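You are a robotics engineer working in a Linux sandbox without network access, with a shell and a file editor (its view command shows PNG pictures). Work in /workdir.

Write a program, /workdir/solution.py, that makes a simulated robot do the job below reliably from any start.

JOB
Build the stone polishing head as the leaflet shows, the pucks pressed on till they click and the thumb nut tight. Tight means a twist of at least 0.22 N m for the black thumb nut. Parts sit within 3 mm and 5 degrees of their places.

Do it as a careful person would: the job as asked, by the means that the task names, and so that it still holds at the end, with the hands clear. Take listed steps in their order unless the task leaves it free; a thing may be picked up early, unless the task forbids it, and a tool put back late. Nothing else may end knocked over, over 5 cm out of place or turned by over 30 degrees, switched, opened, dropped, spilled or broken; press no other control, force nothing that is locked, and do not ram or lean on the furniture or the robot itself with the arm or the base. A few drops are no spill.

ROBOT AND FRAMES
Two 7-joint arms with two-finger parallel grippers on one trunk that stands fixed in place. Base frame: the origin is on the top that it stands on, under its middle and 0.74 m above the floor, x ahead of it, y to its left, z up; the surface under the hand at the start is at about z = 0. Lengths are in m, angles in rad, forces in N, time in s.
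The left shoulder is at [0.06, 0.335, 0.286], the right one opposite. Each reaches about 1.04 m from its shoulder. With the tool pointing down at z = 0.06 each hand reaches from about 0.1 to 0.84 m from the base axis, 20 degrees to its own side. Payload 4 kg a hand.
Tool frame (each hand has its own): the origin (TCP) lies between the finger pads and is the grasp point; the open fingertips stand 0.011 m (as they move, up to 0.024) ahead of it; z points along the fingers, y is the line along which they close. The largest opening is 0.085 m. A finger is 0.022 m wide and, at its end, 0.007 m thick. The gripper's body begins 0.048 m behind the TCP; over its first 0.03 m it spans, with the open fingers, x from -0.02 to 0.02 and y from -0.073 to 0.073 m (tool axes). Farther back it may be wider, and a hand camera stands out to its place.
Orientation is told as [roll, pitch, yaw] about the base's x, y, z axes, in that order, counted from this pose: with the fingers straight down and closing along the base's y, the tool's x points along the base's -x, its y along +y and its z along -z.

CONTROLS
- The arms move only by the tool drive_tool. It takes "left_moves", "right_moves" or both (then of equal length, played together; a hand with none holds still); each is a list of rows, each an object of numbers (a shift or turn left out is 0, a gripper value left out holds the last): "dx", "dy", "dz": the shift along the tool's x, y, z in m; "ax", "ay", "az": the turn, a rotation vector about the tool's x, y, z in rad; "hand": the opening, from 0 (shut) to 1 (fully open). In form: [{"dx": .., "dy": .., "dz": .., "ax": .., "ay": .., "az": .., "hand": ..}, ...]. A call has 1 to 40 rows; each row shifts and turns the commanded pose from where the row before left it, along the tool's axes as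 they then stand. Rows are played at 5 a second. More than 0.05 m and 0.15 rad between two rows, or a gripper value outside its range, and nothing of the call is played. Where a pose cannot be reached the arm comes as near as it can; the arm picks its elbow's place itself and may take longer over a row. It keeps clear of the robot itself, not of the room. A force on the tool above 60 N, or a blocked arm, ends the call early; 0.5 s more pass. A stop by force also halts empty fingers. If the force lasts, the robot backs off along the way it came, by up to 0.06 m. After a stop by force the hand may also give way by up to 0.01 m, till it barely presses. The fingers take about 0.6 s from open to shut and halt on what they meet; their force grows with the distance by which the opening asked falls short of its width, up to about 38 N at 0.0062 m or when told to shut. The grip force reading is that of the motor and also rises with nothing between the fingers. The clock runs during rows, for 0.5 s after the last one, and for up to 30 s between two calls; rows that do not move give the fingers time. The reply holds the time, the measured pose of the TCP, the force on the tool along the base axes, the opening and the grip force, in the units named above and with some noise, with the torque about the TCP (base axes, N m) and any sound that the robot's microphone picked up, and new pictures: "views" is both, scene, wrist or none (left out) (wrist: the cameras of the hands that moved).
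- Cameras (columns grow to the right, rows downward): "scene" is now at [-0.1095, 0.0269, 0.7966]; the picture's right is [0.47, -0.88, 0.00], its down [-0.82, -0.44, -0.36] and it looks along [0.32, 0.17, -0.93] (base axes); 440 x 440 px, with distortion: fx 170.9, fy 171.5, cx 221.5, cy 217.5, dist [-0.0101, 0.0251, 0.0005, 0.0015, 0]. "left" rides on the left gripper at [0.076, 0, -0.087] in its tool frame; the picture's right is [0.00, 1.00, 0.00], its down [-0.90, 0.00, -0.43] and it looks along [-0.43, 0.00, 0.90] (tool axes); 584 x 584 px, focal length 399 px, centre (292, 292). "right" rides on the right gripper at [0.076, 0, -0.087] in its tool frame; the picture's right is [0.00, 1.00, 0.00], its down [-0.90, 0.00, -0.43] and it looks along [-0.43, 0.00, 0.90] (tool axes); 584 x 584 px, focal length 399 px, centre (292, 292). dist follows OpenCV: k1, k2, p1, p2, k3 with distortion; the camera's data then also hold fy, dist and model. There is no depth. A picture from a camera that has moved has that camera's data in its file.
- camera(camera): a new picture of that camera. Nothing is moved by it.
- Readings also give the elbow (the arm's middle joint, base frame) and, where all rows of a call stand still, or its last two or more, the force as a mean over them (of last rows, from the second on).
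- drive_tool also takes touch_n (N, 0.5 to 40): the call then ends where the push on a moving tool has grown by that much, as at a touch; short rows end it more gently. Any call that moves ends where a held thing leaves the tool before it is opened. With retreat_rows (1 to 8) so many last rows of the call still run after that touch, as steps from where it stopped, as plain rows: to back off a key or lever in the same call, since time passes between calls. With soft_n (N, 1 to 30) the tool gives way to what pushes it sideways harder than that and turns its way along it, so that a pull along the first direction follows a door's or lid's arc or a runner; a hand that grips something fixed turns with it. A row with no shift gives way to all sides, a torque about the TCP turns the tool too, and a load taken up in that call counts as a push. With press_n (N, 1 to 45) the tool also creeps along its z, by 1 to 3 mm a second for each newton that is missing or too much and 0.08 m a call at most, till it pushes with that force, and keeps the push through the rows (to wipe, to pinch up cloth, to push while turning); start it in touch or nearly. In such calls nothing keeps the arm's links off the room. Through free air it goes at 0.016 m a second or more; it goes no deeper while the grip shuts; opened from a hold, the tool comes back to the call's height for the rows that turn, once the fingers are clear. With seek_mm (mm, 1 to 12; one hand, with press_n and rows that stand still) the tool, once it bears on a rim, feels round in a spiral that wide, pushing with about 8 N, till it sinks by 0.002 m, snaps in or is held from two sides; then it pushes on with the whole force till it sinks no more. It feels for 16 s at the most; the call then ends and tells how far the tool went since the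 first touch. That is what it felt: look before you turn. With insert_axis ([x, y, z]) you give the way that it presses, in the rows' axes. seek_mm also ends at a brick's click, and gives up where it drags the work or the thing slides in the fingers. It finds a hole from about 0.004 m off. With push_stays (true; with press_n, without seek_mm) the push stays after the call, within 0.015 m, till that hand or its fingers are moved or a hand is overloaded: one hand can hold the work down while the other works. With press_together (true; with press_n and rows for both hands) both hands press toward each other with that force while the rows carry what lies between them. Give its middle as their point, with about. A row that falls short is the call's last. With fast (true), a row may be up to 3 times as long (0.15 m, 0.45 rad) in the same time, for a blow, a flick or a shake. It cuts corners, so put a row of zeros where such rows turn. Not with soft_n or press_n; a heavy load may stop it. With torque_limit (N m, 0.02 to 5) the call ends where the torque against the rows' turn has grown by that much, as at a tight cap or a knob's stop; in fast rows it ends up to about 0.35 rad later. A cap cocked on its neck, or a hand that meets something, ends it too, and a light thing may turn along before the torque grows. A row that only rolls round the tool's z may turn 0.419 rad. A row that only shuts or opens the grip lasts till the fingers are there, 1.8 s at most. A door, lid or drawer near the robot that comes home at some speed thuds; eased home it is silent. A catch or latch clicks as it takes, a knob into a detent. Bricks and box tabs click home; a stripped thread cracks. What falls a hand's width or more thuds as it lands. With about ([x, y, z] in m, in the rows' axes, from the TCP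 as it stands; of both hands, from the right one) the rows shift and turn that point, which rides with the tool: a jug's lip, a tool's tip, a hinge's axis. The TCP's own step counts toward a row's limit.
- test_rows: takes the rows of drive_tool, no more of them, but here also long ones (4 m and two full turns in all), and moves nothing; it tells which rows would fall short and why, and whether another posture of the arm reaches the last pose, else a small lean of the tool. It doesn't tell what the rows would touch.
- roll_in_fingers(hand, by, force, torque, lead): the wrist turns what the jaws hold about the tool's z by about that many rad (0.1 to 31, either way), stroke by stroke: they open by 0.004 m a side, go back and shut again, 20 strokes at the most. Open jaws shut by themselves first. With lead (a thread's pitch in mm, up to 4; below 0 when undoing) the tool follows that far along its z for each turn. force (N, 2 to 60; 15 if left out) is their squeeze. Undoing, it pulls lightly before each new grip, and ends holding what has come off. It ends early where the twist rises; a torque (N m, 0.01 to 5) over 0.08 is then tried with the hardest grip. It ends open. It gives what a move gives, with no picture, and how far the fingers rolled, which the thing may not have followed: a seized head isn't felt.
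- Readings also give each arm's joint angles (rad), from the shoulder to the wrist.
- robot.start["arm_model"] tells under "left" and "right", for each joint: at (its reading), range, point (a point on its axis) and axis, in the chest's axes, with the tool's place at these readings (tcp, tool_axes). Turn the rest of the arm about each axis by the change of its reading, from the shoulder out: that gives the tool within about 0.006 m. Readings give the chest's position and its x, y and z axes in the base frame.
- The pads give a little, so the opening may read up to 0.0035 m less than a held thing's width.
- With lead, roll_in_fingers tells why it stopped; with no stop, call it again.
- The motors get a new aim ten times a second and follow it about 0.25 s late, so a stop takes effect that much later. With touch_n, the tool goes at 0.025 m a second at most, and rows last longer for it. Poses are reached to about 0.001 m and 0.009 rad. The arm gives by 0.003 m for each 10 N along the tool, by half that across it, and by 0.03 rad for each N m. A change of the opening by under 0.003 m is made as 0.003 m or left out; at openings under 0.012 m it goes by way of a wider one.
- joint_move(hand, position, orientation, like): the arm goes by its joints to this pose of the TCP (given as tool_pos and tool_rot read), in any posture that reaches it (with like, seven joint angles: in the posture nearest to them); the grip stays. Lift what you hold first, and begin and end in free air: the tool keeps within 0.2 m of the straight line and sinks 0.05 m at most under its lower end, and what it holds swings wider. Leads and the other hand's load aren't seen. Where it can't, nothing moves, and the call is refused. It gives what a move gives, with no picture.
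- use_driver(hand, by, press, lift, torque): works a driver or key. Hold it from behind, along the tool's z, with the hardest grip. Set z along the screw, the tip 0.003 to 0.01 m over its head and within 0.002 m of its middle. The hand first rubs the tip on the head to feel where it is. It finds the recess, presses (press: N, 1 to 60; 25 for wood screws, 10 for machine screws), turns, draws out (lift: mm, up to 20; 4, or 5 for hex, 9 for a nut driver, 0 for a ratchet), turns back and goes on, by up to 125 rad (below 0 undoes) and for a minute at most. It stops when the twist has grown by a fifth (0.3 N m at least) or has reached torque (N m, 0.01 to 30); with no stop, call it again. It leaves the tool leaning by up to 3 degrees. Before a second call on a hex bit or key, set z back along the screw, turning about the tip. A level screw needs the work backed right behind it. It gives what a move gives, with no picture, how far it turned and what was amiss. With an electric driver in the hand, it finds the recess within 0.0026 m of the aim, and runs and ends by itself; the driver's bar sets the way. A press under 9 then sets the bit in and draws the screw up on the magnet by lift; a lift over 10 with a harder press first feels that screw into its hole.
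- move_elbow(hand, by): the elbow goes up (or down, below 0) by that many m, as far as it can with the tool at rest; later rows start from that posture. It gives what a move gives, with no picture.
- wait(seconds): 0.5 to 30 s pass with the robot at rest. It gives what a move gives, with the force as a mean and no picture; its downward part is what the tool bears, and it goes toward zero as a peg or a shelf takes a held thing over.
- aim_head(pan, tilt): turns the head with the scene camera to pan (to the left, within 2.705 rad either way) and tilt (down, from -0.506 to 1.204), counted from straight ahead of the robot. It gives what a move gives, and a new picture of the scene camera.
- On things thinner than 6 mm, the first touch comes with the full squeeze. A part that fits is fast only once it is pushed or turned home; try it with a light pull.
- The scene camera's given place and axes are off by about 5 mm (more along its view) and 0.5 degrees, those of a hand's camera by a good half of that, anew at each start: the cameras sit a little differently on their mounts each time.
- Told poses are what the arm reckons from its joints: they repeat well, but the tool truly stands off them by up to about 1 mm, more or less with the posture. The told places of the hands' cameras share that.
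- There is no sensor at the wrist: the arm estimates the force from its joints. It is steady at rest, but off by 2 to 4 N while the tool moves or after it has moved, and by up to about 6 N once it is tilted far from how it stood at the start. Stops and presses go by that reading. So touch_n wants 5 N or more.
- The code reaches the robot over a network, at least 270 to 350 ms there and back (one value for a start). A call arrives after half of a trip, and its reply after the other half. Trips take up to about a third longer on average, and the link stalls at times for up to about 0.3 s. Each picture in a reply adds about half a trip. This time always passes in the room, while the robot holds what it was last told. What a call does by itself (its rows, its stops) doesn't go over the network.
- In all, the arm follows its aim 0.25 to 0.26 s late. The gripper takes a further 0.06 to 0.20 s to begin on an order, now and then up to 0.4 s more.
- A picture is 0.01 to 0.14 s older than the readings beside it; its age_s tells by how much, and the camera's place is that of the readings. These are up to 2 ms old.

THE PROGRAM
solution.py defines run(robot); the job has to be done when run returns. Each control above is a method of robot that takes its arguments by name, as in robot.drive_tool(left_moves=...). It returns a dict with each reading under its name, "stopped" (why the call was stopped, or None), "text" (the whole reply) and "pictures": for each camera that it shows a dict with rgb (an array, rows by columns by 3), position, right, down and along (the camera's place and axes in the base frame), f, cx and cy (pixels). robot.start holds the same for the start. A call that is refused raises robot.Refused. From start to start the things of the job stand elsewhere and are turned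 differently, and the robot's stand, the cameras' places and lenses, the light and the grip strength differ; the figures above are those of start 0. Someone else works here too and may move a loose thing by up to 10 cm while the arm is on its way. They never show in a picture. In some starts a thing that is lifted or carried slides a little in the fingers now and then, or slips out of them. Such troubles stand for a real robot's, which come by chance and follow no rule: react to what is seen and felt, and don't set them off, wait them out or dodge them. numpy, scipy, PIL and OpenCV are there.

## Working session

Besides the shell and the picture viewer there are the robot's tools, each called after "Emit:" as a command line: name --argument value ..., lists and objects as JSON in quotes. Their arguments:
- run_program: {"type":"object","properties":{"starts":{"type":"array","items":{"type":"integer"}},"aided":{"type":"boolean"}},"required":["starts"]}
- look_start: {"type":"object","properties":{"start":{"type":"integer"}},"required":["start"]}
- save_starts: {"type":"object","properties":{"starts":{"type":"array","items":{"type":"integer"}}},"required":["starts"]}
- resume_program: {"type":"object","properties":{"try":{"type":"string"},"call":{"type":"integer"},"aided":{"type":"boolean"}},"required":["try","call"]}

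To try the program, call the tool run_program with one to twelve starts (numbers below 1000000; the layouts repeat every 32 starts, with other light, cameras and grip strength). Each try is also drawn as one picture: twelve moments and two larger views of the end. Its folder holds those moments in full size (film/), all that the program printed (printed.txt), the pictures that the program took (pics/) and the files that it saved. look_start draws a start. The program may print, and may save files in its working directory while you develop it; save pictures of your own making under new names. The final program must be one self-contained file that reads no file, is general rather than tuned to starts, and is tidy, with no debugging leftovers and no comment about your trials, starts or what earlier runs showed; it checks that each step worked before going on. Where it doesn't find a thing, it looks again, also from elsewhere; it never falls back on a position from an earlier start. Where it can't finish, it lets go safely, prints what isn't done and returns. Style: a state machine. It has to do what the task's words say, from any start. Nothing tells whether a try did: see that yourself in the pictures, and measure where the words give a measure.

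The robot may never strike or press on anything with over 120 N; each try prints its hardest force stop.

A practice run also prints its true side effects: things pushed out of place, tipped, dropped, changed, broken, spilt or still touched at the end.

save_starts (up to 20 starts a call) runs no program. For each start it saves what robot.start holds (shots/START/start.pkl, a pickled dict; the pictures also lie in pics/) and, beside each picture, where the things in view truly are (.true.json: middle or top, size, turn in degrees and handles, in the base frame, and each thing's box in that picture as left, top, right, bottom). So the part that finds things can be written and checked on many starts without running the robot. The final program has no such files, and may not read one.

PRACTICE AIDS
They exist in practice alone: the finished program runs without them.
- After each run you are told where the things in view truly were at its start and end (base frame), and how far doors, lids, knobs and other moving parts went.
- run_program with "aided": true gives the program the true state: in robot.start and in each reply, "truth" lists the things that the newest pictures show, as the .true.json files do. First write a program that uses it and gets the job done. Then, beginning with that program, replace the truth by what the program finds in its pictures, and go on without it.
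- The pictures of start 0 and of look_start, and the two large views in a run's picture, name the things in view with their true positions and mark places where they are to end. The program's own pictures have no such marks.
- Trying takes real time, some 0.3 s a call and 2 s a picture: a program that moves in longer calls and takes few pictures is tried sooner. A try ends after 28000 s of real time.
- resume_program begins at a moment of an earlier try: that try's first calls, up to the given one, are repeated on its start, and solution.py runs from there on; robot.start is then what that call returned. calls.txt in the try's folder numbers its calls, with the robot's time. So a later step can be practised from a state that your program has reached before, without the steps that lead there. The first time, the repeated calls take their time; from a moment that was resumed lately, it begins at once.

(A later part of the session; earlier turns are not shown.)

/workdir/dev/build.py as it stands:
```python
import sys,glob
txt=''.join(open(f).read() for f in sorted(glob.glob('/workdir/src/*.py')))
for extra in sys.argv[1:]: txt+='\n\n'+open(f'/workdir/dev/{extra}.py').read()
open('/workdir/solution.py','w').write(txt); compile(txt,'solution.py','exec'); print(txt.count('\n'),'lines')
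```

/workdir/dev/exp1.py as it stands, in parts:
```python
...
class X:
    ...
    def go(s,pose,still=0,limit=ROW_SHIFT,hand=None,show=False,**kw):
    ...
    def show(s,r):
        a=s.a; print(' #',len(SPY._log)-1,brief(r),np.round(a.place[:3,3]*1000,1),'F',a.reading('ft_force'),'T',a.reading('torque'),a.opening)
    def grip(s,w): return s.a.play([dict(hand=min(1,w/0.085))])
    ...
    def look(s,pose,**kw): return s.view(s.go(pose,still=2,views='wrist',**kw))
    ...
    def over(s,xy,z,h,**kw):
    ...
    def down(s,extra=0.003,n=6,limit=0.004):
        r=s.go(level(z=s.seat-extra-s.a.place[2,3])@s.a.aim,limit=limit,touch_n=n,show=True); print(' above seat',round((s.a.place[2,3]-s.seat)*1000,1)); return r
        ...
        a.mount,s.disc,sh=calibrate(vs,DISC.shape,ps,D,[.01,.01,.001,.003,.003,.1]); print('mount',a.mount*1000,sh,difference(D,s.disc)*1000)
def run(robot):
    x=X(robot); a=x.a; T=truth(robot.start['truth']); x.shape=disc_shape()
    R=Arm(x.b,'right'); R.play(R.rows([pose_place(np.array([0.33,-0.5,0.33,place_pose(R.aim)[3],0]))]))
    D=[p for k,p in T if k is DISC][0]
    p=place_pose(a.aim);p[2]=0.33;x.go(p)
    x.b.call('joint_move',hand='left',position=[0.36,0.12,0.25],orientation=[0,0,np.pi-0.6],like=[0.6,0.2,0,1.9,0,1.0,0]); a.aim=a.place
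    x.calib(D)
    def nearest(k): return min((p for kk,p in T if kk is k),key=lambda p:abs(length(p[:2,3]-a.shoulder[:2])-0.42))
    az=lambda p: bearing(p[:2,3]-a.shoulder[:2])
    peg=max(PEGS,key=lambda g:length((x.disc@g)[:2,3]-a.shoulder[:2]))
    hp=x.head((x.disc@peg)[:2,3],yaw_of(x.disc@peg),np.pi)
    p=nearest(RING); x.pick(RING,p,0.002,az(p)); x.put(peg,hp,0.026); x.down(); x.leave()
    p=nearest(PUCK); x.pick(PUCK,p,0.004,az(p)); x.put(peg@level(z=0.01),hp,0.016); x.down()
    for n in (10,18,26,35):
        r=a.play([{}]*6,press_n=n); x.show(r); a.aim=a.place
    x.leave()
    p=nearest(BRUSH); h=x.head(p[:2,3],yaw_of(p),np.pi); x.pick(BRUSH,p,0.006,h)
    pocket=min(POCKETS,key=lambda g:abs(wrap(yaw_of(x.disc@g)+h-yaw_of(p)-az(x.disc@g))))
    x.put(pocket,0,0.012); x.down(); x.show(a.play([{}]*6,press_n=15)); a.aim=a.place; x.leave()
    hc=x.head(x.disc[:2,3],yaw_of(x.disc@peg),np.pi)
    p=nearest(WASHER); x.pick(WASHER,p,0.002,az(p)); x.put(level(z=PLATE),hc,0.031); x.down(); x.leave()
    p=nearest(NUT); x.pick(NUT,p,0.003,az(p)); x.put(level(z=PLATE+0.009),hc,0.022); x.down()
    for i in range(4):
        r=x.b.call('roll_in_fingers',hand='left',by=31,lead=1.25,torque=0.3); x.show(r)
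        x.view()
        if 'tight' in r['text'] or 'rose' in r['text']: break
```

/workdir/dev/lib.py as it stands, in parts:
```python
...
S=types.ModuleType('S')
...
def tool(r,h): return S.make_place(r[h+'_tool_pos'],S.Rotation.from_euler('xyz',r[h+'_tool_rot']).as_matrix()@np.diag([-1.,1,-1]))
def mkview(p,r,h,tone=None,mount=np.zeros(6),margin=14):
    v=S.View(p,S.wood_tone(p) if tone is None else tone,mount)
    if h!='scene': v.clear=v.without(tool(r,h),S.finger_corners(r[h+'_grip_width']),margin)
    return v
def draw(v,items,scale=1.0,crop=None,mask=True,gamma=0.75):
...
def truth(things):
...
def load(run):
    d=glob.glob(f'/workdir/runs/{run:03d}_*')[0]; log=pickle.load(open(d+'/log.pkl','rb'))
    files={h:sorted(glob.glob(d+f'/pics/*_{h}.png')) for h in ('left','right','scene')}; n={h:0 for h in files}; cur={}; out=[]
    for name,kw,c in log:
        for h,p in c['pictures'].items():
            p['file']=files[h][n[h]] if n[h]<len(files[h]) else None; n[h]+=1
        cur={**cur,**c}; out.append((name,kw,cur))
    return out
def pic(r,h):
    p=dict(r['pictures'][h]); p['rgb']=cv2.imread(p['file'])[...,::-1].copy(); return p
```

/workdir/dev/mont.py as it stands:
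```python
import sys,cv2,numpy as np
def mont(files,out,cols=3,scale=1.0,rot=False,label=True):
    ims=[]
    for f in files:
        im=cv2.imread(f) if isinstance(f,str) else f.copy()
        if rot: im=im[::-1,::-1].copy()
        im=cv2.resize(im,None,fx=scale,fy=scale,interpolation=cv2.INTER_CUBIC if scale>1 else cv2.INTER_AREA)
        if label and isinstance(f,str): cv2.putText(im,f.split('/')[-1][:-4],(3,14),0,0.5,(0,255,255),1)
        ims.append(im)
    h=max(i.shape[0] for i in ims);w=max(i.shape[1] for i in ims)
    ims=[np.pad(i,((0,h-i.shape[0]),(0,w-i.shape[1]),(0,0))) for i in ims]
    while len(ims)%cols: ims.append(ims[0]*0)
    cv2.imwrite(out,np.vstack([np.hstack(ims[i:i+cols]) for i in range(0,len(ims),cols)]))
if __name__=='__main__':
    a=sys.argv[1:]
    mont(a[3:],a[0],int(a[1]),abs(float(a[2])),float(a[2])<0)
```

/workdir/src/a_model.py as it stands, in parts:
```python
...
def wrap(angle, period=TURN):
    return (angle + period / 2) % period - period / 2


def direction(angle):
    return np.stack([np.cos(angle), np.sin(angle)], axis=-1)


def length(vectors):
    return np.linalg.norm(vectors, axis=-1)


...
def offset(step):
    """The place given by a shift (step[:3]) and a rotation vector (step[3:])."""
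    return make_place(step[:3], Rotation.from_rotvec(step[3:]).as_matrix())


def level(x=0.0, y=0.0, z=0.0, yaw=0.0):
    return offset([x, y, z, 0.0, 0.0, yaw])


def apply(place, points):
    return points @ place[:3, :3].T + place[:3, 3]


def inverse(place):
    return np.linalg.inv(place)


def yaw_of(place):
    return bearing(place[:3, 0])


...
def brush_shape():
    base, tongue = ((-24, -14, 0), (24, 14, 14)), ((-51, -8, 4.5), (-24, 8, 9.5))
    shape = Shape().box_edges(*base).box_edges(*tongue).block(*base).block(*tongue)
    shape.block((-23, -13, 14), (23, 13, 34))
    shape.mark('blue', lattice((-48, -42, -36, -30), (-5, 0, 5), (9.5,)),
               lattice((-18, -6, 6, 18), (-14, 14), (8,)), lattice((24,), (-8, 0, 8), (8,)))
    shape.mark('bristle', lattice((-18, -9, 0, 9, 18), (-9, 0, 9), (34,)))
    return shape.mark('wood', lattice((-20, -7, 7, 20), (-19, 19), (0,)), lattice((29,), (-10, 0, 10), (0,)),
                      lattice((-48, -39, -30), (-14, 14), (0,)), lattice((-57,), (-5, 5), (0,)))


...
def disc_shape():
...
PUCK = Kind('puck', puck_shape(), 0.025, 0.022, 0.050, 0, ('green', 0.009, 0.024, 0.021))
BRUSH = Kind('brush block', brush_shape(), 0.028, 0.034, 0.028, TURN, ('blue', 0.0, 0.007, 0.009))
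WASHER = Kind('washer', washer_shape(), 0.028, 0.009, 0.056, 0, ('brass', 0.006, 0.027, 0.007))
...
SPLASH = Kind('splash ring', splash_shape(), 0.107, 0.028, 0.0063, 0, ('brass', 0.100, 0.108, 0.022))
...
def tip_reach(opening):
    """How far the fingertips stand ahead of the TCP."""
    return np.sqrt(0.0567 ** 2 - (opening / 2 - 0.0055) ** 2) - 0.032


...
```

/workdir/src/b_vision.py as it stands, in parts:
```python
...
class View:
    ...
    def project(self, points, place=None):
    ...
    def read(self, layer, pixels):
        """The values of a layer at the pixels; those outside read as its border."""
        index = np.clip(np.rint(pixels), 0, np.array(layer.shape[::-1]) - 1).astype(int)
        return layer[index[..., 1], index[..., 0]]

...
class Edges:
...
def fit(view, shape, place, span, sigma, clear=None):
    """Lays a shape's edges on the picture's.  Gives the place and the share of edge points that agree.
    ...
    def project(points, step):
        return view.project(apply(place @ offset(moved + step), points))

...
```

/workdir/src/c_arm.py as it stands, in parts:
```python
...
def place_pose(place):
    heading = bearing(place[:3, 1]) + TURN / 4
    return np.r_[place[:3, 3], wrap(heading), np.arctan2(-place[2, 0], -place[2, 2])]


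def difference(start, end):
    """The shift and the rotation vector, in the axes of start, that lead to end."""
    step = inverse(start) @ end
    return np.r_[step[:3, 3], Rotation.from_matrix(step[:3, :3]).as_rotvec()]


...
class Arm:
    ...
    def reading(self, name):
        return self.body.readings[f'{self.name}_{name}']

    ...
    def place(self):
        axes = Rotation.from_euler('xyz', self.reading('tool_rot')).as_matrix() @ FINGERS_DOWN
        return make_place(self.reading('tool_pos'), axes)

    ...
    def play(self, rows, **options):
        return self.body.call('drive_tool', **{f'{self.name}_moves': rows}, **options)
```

View /workdir/dev/m.png

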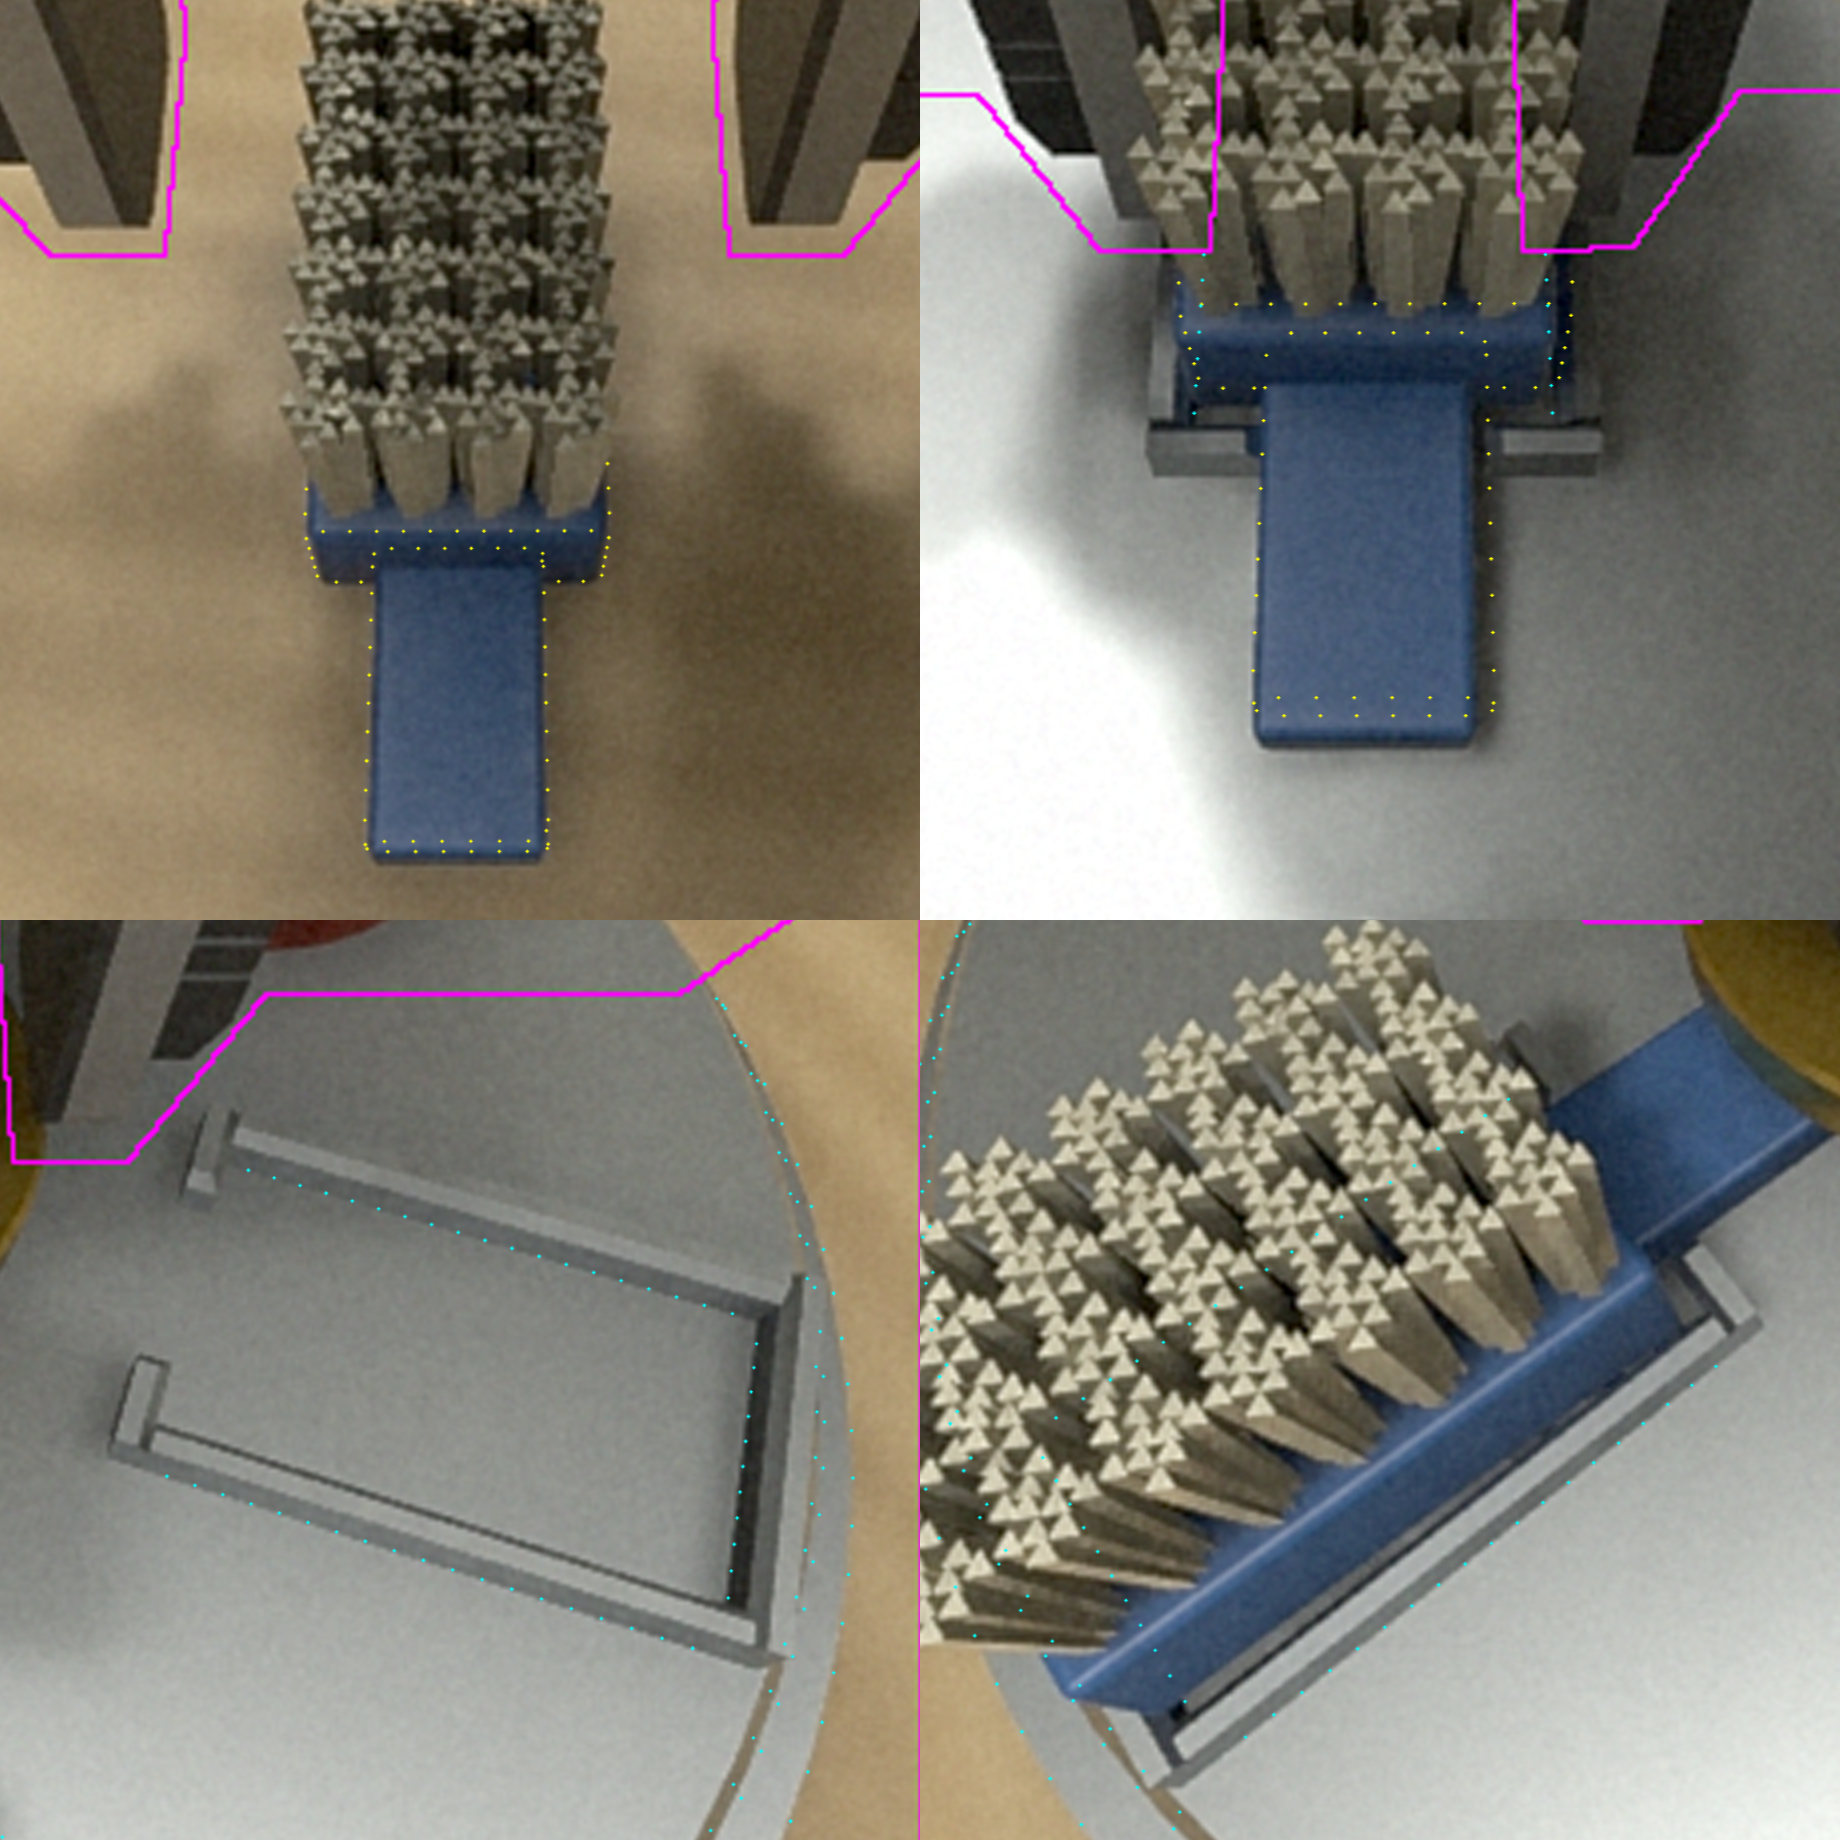

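```bash
cd /workdir; sed -i "s/((-51, -8, 4.5), (-24, 8, 9.5))/((-51, -8, 0), (-24, 8, 5))/; s/(-5, 0, 5), (9.5,))/(-5, 0, 5), (5,))/; s/('blue', 0.0, 0.007, 0.009)/('blue', 0.0, 0.007, 0.006)/" src/a_model.py; cd dev; cat > t1.py <<'E'
from lib import *
L=load(7); mount=np.array([-3.1905,-0.1285,-3.1654,-0.2679,3.0766,0.8349])/1000
T=truth(L[0][2]['truth'])
ims=[]
def V(i): r=L[i][2]; return mkview(pic(r,'left'),r,'left',mount=mount,margin=3)
B=min((p for k,p in T if k is S.BRUSH),key=lambda p:abs(S.length(p[:2,3]-[.06,.33])-.42))
v=V(52); f=S.fit(v,S.BRUSH.shape,B,[.003,.003,0,0,0,.03],[.01,.01,0,0,0,.2]); print(f.share,S.difference(B,f.place))
ims.append(draw(v,[(S.BRUSH.shape,f.place)],4,(S.apply(f.place,np.array([-.015,0,.01])),200)))
g=[i for i in range(52,58) if L[i][1].get('left_moves',[{}])[0].get('hand')==0][0]; held=S.inverse(tool(L[g][2],'left'))@f.place
v=V(59); pl=tool(L[59][2],'left')@held; f=S.fit(v,S.BRUSH.shape,pl,[.003,.003,0,0,0,.03],[.003,.003,.003,0,0,.2]);print(f.share,S.difference(pl,f.place))
ims.append(draw(v,[(S.BRUSH.shape,f.place)],4,(S.apply(pl,np.array([-.03,0,.0])),200)))
T=truth(json.load(open('../shots/0/pics/000_scene.true.json'))['things'])
for n in (0,1):
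    p,r=pickle.load(open(f'../runs/005_start0/brush{n}.pkl','rb')); v=mkview(p,r,'left',mount=np.array([.26,-1.94,5.15,-1.95,-2.06,1.27])/1000,margin=3)
    B=min((p for k,p in T if k is S.BRUSH),key=lambda p:S.length(v.project(p[:3,3])-292)); f=S.fit(v,S.BRUSH.shape,B,[.003,.003,0,0,0,.03],[.01,.01,0,0,0,.2]); print(f.share,S.difference(B,f.place))
    ims.append(draw(v,[(S.BRUSH.shape,f.place)],4,(S.apply(f.place,np.array([-.015,0,.01])),200)))
cv2.imwrite('m.png',np.vstack([np.hstack(ims[:2]),np.hstack(ims[2:])]))
E
python3 t1.py; python3 mont.py m2.png 2 1.3 ../runs/004_start0/leaf{3,4,5,6}.png
```

```text
0.8701298701298701 [-0.0005 -0.0005  0.      0.      0.     -0.0014]
0.5 [-0.0011  0.0018  0.0002 -0.      0.      0.0315]
0.7654320987654321 [ 0.0006 -0.0031  0.      0.      0.     -0.0046]
0.8936170212765957 [ 0.0011 -0.0041  0.      0.      0.     -0.0008]
```

View /workdir/dev/m.png

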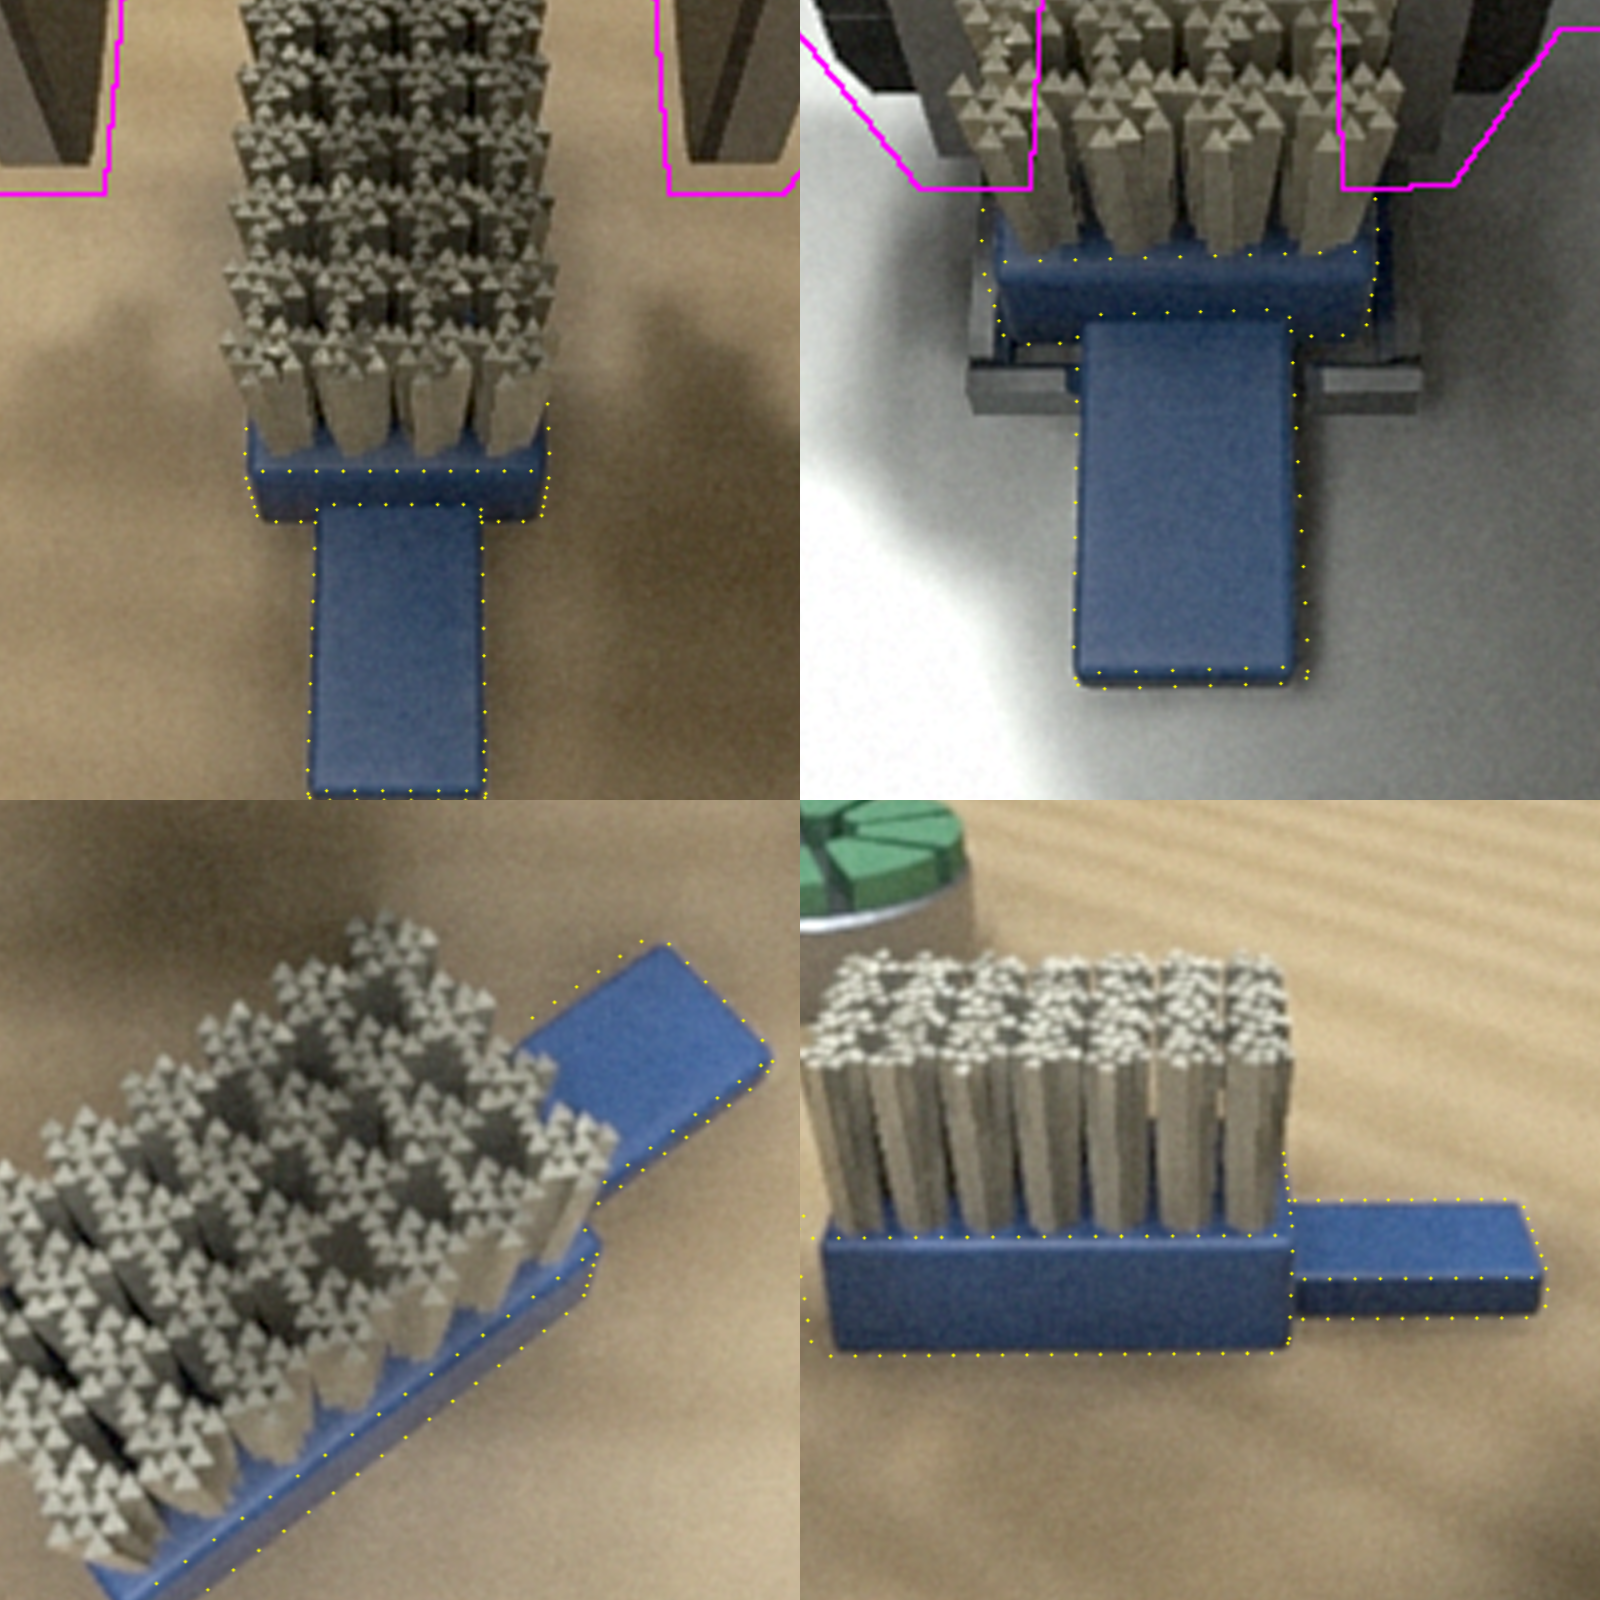

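View /workdir/dev/m2.png

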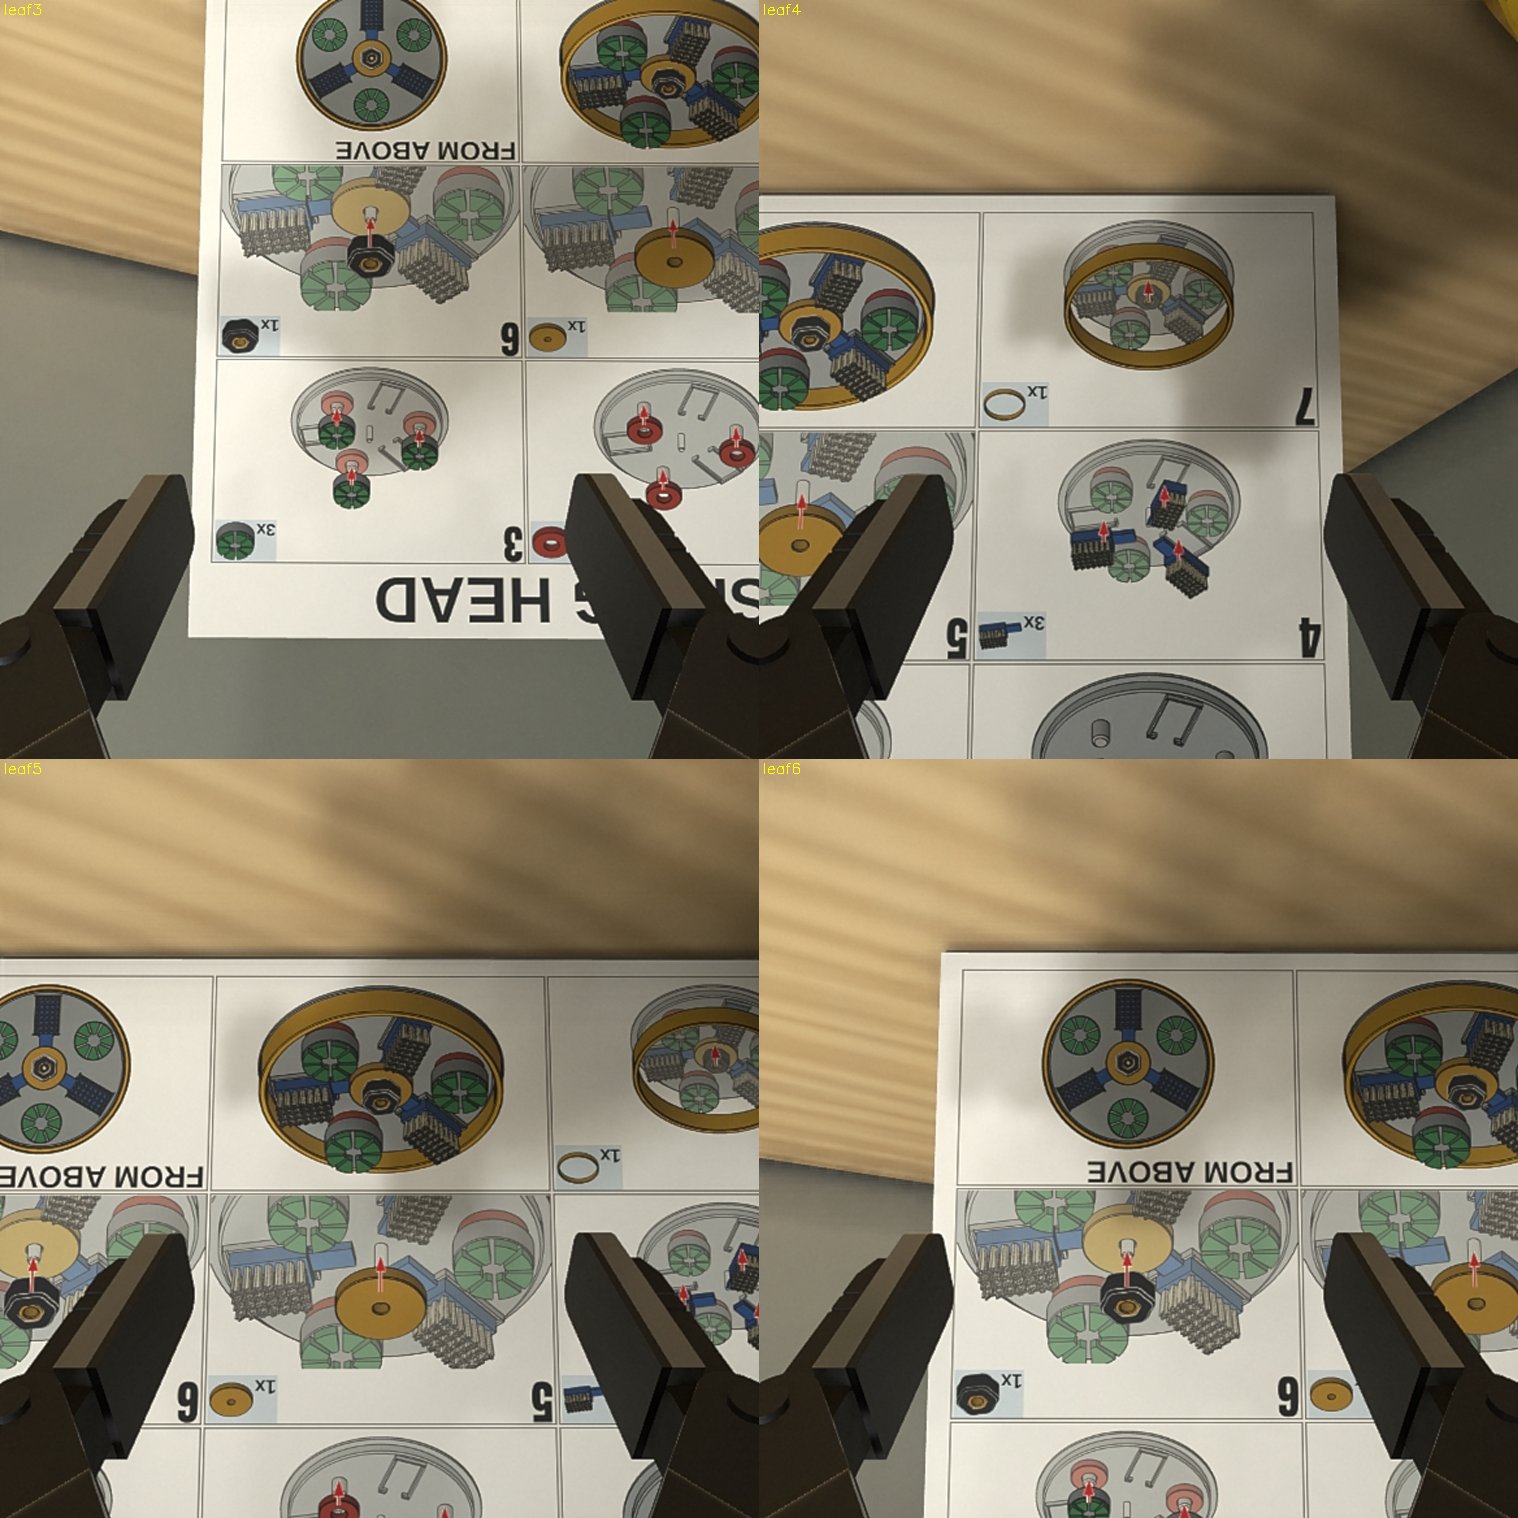

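```bash
cd /workdir
python3 - <<'E'
t=open('/workdir/dev/exp1.py').read()
t=t[:t.index('def run(robot)')]
open('/workdir/dev/xbase.py','w').write(t)
E
cat > dev/exp2.py <<'E'
def run(robot):
    robot.start=dict(robot.start); 
    robot.start.setdefault('arm_model',{h:{'point':[[0.06,y,0],[0,0,0]]} for h,y in (('left',.33),('right',-.33))})
    x=X(robot); a=x.a; x.shape=disc_shape(); a.mount=np.array([-3.1905,-0.1285,-3.1654,-0.2679,3.0766,0.8349])/1000
    x.disc=level(0.332,0.121,0,np.radians(249))@offset(np.array([-0.091,0.5651,-0.1525,0.627,-0.6093,6.7589])/1000)
    def tr(r):
        print([(t['name'][-6:],t['centre'],t['yaw'],t['tilt']) for t in r['truth'] if t['name'][-4:] in ('disc',' nut','ring') and t['name'][:3]!='red'])
    x.show(a.play([{}]*3)); x.grip(0); x.show(a.play([{}]*3))
    for lim in (0.2,0.3,0.4,0.5,0.7,1.0):
        r=a.play([{'az':0.03}]*25,torque_limit=lim,views='wrist'); print(lim,r['stopped'],a.reading('tool_rot'),a.reading('torque'),a.opening,[l for l in r['text'].split('\n') if 'heard' in l]); tr(r)
        r=a.play([{}]*3); print('   rest',a.reading('tool_rot'),a.reading('torque'))
        x.grip(0.045); r=a.play([{}]*3); print('   open',a.reading('tool_rot'),a.reading('torque')); x.grip(0)
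    x.grip(0.045); a.aim=a.place; p=place_pose(a.aim); p[2]=0.12; p[4]=0; x.go(p); a.aim=a.place; tr(x.go(p,still=2,views='wrist'))
    C=level(0.286,0.439); g=0.3
    v=x.over(C[:2,3]+direction(g)*0.104,0.11,g-np.pi/2,hand=0.026)
    f=fit(v,SPLASH.shape,C,[.004,.004,0,0,0,0],[.01,.01,0,0,0,0]); print(f.share,difference(C,f.place)*1000); C=f.place
    x.go([*(C[:2,3]+direction(g)*0.1039),0.012+tip_reach(0.006),g-np.pi/2,0],still=2); x.show(x.grip(0)); held=inverse(a.place)@C
    v=x.look(level(z=0.062)@a.aim); x.show(x.b.readings); tr(x.b.readings)
    f=fit(v,SPLASH.shape,a.place@held,[.003,.003,0,0.03,0.03,0],[.005,.005,.005,.05,.05,0]); print(f.share,difference(a.place@held,f.place)*1000)
    d=yaw_of(x.disc)+np.pi/6; d=g-0.3+wrap(d-g+0.3,np.pi/3)
    v=x.over(x.disc[:2,3]+direction(d)*0.1039,0.10,d-np.pi/2); tr(x.b.readings)
    for z in (0.06,0.025):
        v=x.look(level(z=z+0.012+tip_reach(0.006)-a.aim[2,3])@a.aim)
        f=fit(v,SPLASH.shape,a.place@held,[.003,.003,0,0.02,0.02,0],[.005,.005,.005,.05,.05,0]); print(f.share,difference(a.place@held,f.place)*1000); held=inverse(a.place)@f.place
        e=x.disc[:2,3]-f.place[:2,3]; print(e); x.go(level(*e)@a.aim,still=2)
    x.seat=0.007+0.012+tip_reach(0.006); x.down(); x.k=SPLASH; x.grip(0.016); tr(x.go(level(z=0.09)@a.aim,still=1,views='wrist'))
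E
python3 dev/build.py xbase exp2 harness
```

```text
744 lines
```

Emit:
resume_program --try "007_start18" --call 95 --aided true

```text
start 18: the program ran to its end; ended at 441 s after 37 calls; force stops 0; side effects: none; picture: runs/008_start18/film.png
truly, at the start (base frame, m): drive disc middle [0.332, 0.121, 0.022], turned 159.0 degrees; red cushion ring middle [0.414, -0.085, 0.005], turned 87.0 degrees; red cushion ring middle [0.222, -0.182, 0.005], turned -24.0 degrees; red cushion ring middle [0.071, -0.224, 0.005], turned -115.0 degrees; blue brush block middle [0.453, -0.165, 0.017], turned -142.0 degrees; blue brush block middle [0.332, -0.181, 0.017], turned -171.0 degrees; blue brush block middle [0.434, -0.277, 0.017], turned 6.0 degrees; brass clamp washer middle [0.279, -0.097, 0.005], turned 153.0 degrees; yellow splash ring middle [0.286, 0.439, 0.014], turned -125.0 degrees; green polishing puck middle [0.1, -0.033, 0.011], turned -165.0 degrees; green polishing puck middle [0.252, -0.256, 0.011], turned 170.0 degrees; green polishing puck middle [0.297, -0.334, 0.011], turned -91.0 degrees; black thumb nut middle [0.082, -0.14, 0.008], turned -32.0 degrees; polishing head leaflet middle [0.628, 0.066, 0.133], turned -84.0 degrees; blue lens middle [0.364, -0.525, 0.013], turned -90.0 degrees; white reflector middle [0.292, -0.525, 0.015], turned -90.0 degrees
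truly, at the end (base frame, m): drive disc middle [0.332, 0.121, 0.022], turned 159.0 degrees; red cushion ring middle [0.414, -0.085, 0.005], turned 87.0 degrees; red cushion ring middle [0.401, 0.132, 0.023], turned 58.0 degrees; red cushion ring middle [0.071, -0.224, 0.005], turned -115.0 degrees; blue brush block middle [0.453, -0.165, 0.017], turned -142.0 degrees; blue brush block middle [0.276, 0.112, 0.037], turned -169.0 degrees; blue brush block middle [0.434, -0.277, 0.017], turned 6.0 degrees; brass clamp washer middle [0.332, 0.122, 0.026], turned -139.0 degrees; yellow splash ring middle [0.286, 0.439, 0.014], turned -125.0 degrees; green polishing puck middle [0.401, 0.132, 0.039], turned -72.0 degrees; green polishing puck middle [0.252, -0.256, 0.011], turned 170.0 degrees; green polishing puck middle [0.297, -0.334, 0.011], turned -91.0 degrees; black thumb nut middle [0.332, 0.121, 0.04], turned 176.0 degrees; polishing head leaflet middle [0.628, 0.066, 0.133], turned -84.0 degrees; white reflector middle [0.292, -0.525, 0.015], turned -90.0 degrees; blue lens middle [0.364, -0.525, 0.013], turned -90.0 degrees
.15, 0.31, 0.09] 0.0323 []
[('e disc', [0.332, 0.121, 0.022], 159.0, 0), ('h ring', [0.286, 0.439, 0.014], -125.0, 0), ('mb nut', [0.332, 0.121, 0.04], -91.0, 0)]
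   rest [0.005, 0.019, 0.782] [-0.17, 0.31, 0.09]
   open [0.005, 0.019, 0.785] [-0.2, 0.34, 0.18]
0.4 None [-0.007, 0.023, 0.049] [-0.37, -0.09, 0.33] 0.0323 []
[('e disc', [0.332, 0.121, 0.022], 159.0, 0), ('h ring', [0.286, 0.439, 0.014], -125.0, 0), ('mb nut', [0.332, 0.121, 0.04], -131.0, 0)]
   rest [-0.007, 0.023, 0.042] [-0.35, -0.06, 0.08]
   open [-0.009, 0.017, 0.032] [-0.33, -0.11, -0.09]
0.5 stopped in row 3 (left hand): the torque grew by the amount asked; the commanded pose is now the measured one [-0.009, 0.017, -0.007] [-0.25, 0.07, -0.07] 0.0323 []
[('e disc', [0.332, 0.121, 0.022], 159.0, 0), ('h ring', [0.286, 0.439, 0.014], -125.0, 0), ('mb nut', [0.332, 0.121, 0.04], -134.0, 0)]
   rest [-0.009, 0.017, -0.002] [-0.54, 0.09, 0.2]
   open [-0.009, 0.017, -0.002] [-0.4, 0.08, 0.07]
0.7 None [-0.017, 0.003, -0.733] [-0.24, -0.05, 0.52] 0.0333 []
[('e disc', [0.332, 0.121, 0.022], 159.0, 0), ('h ring', [0.286, 0.439, 0.014], -125.0, 0), ('mb nut', [0.332, 0.121, 0.04], -171.0, 0)]
   rest [-0.016, 0.003, -0.74] [-0.3, -0.05, 0.31]
   open [-0.016, 0.003, -0.749] [-0.32, -0.18, 0.01]
1.0 None [-0.021, -0.005, -1.483] [-0.21, -0.15, 0.61] 0.0333 []
[('e disc', [0.332, 0.121, 0.022], 159.0, 0), ('h ring', [0.286, 0.439, 0.014], -125.0, 0), ('mb nut', [0.332, 0.121, 0.04], 176.0, 0)]
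   rest [-0.021, -0.003, -1.489] [-0.2, -0.17, 0.47]
   open [-0.019, -0.004, -1.498] [-0.38, -0.07, -0.08]
[('e disc', [0.332, 0.121, 0.022], 159.0, 0), ('h ring', [0.286, 0.439, 0.014], -125.0, 0), ('mb nut', [0.332, 0.121, 0.04], 176.0, 0)]
 # 37 ['left hand out of reach, approached as far as the arm can: row 5 (row 5: joint 6, 7 at its end (1 is at the shoulder); short by 0.014 m and 0.122 rad)', "left joints allow a turn about the tool's z of: [0.0, -6.283]"] [340.4 177.6 119.5] F [1.1, 0.7, 0.1] T [-0.15, 0.1, -0.13] 0.0451
Traceback (most recent call last):
  File "solution.py", line 741, in run
    try: _plain_run(spy)
         ~~~~~~~~~~^^^^^
  File "solution.py", line 710, in run
    v=x.over(C[:2,3]+direction(g)*0.104,0.11,g-np.pi/2,hand=0.026)
  File "solution.py", line 650, in over
    if r['stopped'] or 'out of reach' in r['text']: s.show(r); raise Exception('stop')
                                                               ^^^^^^^^^^^^^^^^^^^^^^^
Exception: stop

calls 38 pics 7 cpu 0
```

```bash
cd /workdir; head -14 runs/008_start18/printed.txt | cut -c1-300; python3 dev/mont.py dev/m.png 3 -0.9 $(ls runs/008_start18/pics/*_left.png | tail -7 | head -6); cd dev; python3 -c "
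from lib import *
L=load(7)
for i in (90,91,93,95): print(L[i][2]['left_joint angles'],L[i][2]['left_tool_rot'],L[i][2]['left_elbow'])
print(L[95][2]['text'][-400:])"
```

```text
 # 1 ["left joints allow a turn about the tool's z of: [2.793, -5.76]"] [332.4 121.4  59.7] F [0.2, 2.0, 0.3] T [-0.13, 0.12, -0.09] 0.0483
 # 3 ["left joints allow a turn about the tool's z of: [2.793, -5.76]"] [332.4 121.4  59.7] F [0.4, 1.9, 0.4] T [-0.14, 0.12, -0.09] 0.0323
0.2 stopped in row 2 (left hand): the torque grew by the amount asked; the commanded pose is now the measured one [0.005, 0.017, 1.016] [0.1, 0.25, -0.13] 0.0323 []
[('e disc', [0.332, 0.121, 0.022], 159.0, 0), ('h ring', [0.286, 0.439, 0.014], -125.0, 0), ('mb nut', [0.332, 0.121, 0.04], -77.0, 0)]
   rest [0.005, 0.018, 1.019] [0.08, 0.26, -0.04]
   open [0.005, 0.018, 1.019] [0.09, 0.25, 0.0]
0.3 stopped in row 9 (left hand): the torque grew by the amount asked; the commanded pose is now the measured one [0.005, 0.019, 0.78] [-0.15, 0.31, 0.09] 0.0323 []
[('e disc', [0.332, 0.121, 0.022], 159.0, 0), ('h ring', [0.286, 0.439, 0.014], -125.0, 0), ('mb nut', [0.332, 0.121, 0.04], -91.0, 0)]
   rest [0.005, 0.019, 0.782] [-0.17, 0.31, 0.09]
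   open [0.005, 0.019, 0.785] [-0.2, 0.34, 0.18]
0.4 None [-0.007, 0.023, 0.049] [-0.37, -0.09, 0.33] 0.0323 []
[('e disc', [0.332, 0.121, 0.022], 159.0, 0), ('h ring', [0.286, 0.439, 0.014], -125.0, 0), ('mb nut', [0.332, 0.121, 0.04], -131.0, 0)]
   rest [-0.007, 0.023, 0.042] [-0.35, -0.06, 0.08]
   open [-0.009, 0.017, 0.032] [-0.33, -0.11, -0.09]
[0.756, 0.497, 0.145, 2.173, -0.148, 0.48, -0.661] [0.0, 0.0, -2.978] [0.2101, 0.196, 0.6551]
[-0.089, 0.85, -1.134, 2.161, 1.084, 0.881, 2.819] [0.007, -0.009, -1.408] [0.3699, 0.367, 0.568]
[-0.105, 0.873, -1.147, 2.155, 1.091, 0.89, 2.82] [-0.007, -0.012, -1.405] [0.3759, 0.372, 0.561]
[0.216, 0.599, -0.572, 2.161, 0.592, 0.541, 0.883] [0.005, 0.017, 1.03] [0.29, 0.2859, 0.6362]
.1, -0.14]
right_grip_width: 0.0851
right_finger_force: 0.1
right_joint angles: [0.698, 0.005, 1.297, 1.784, -0.005, 1.356, -2.545]
right_elbow: [0.073, -0.3318, 0.7068]
chest position: [-0.0001, 0.0002, 0.2858]
chest axes: [[1.0, 0.0, 0.0], [0.0, 1.0, 0.0], [0.0, 0.0, 1.0]]
head pan, tilt: [0.302, 1.161]
fingers rolled: 9.652
strokes: 6
stopped: the twist at the wrist rose to the torque asked for
```

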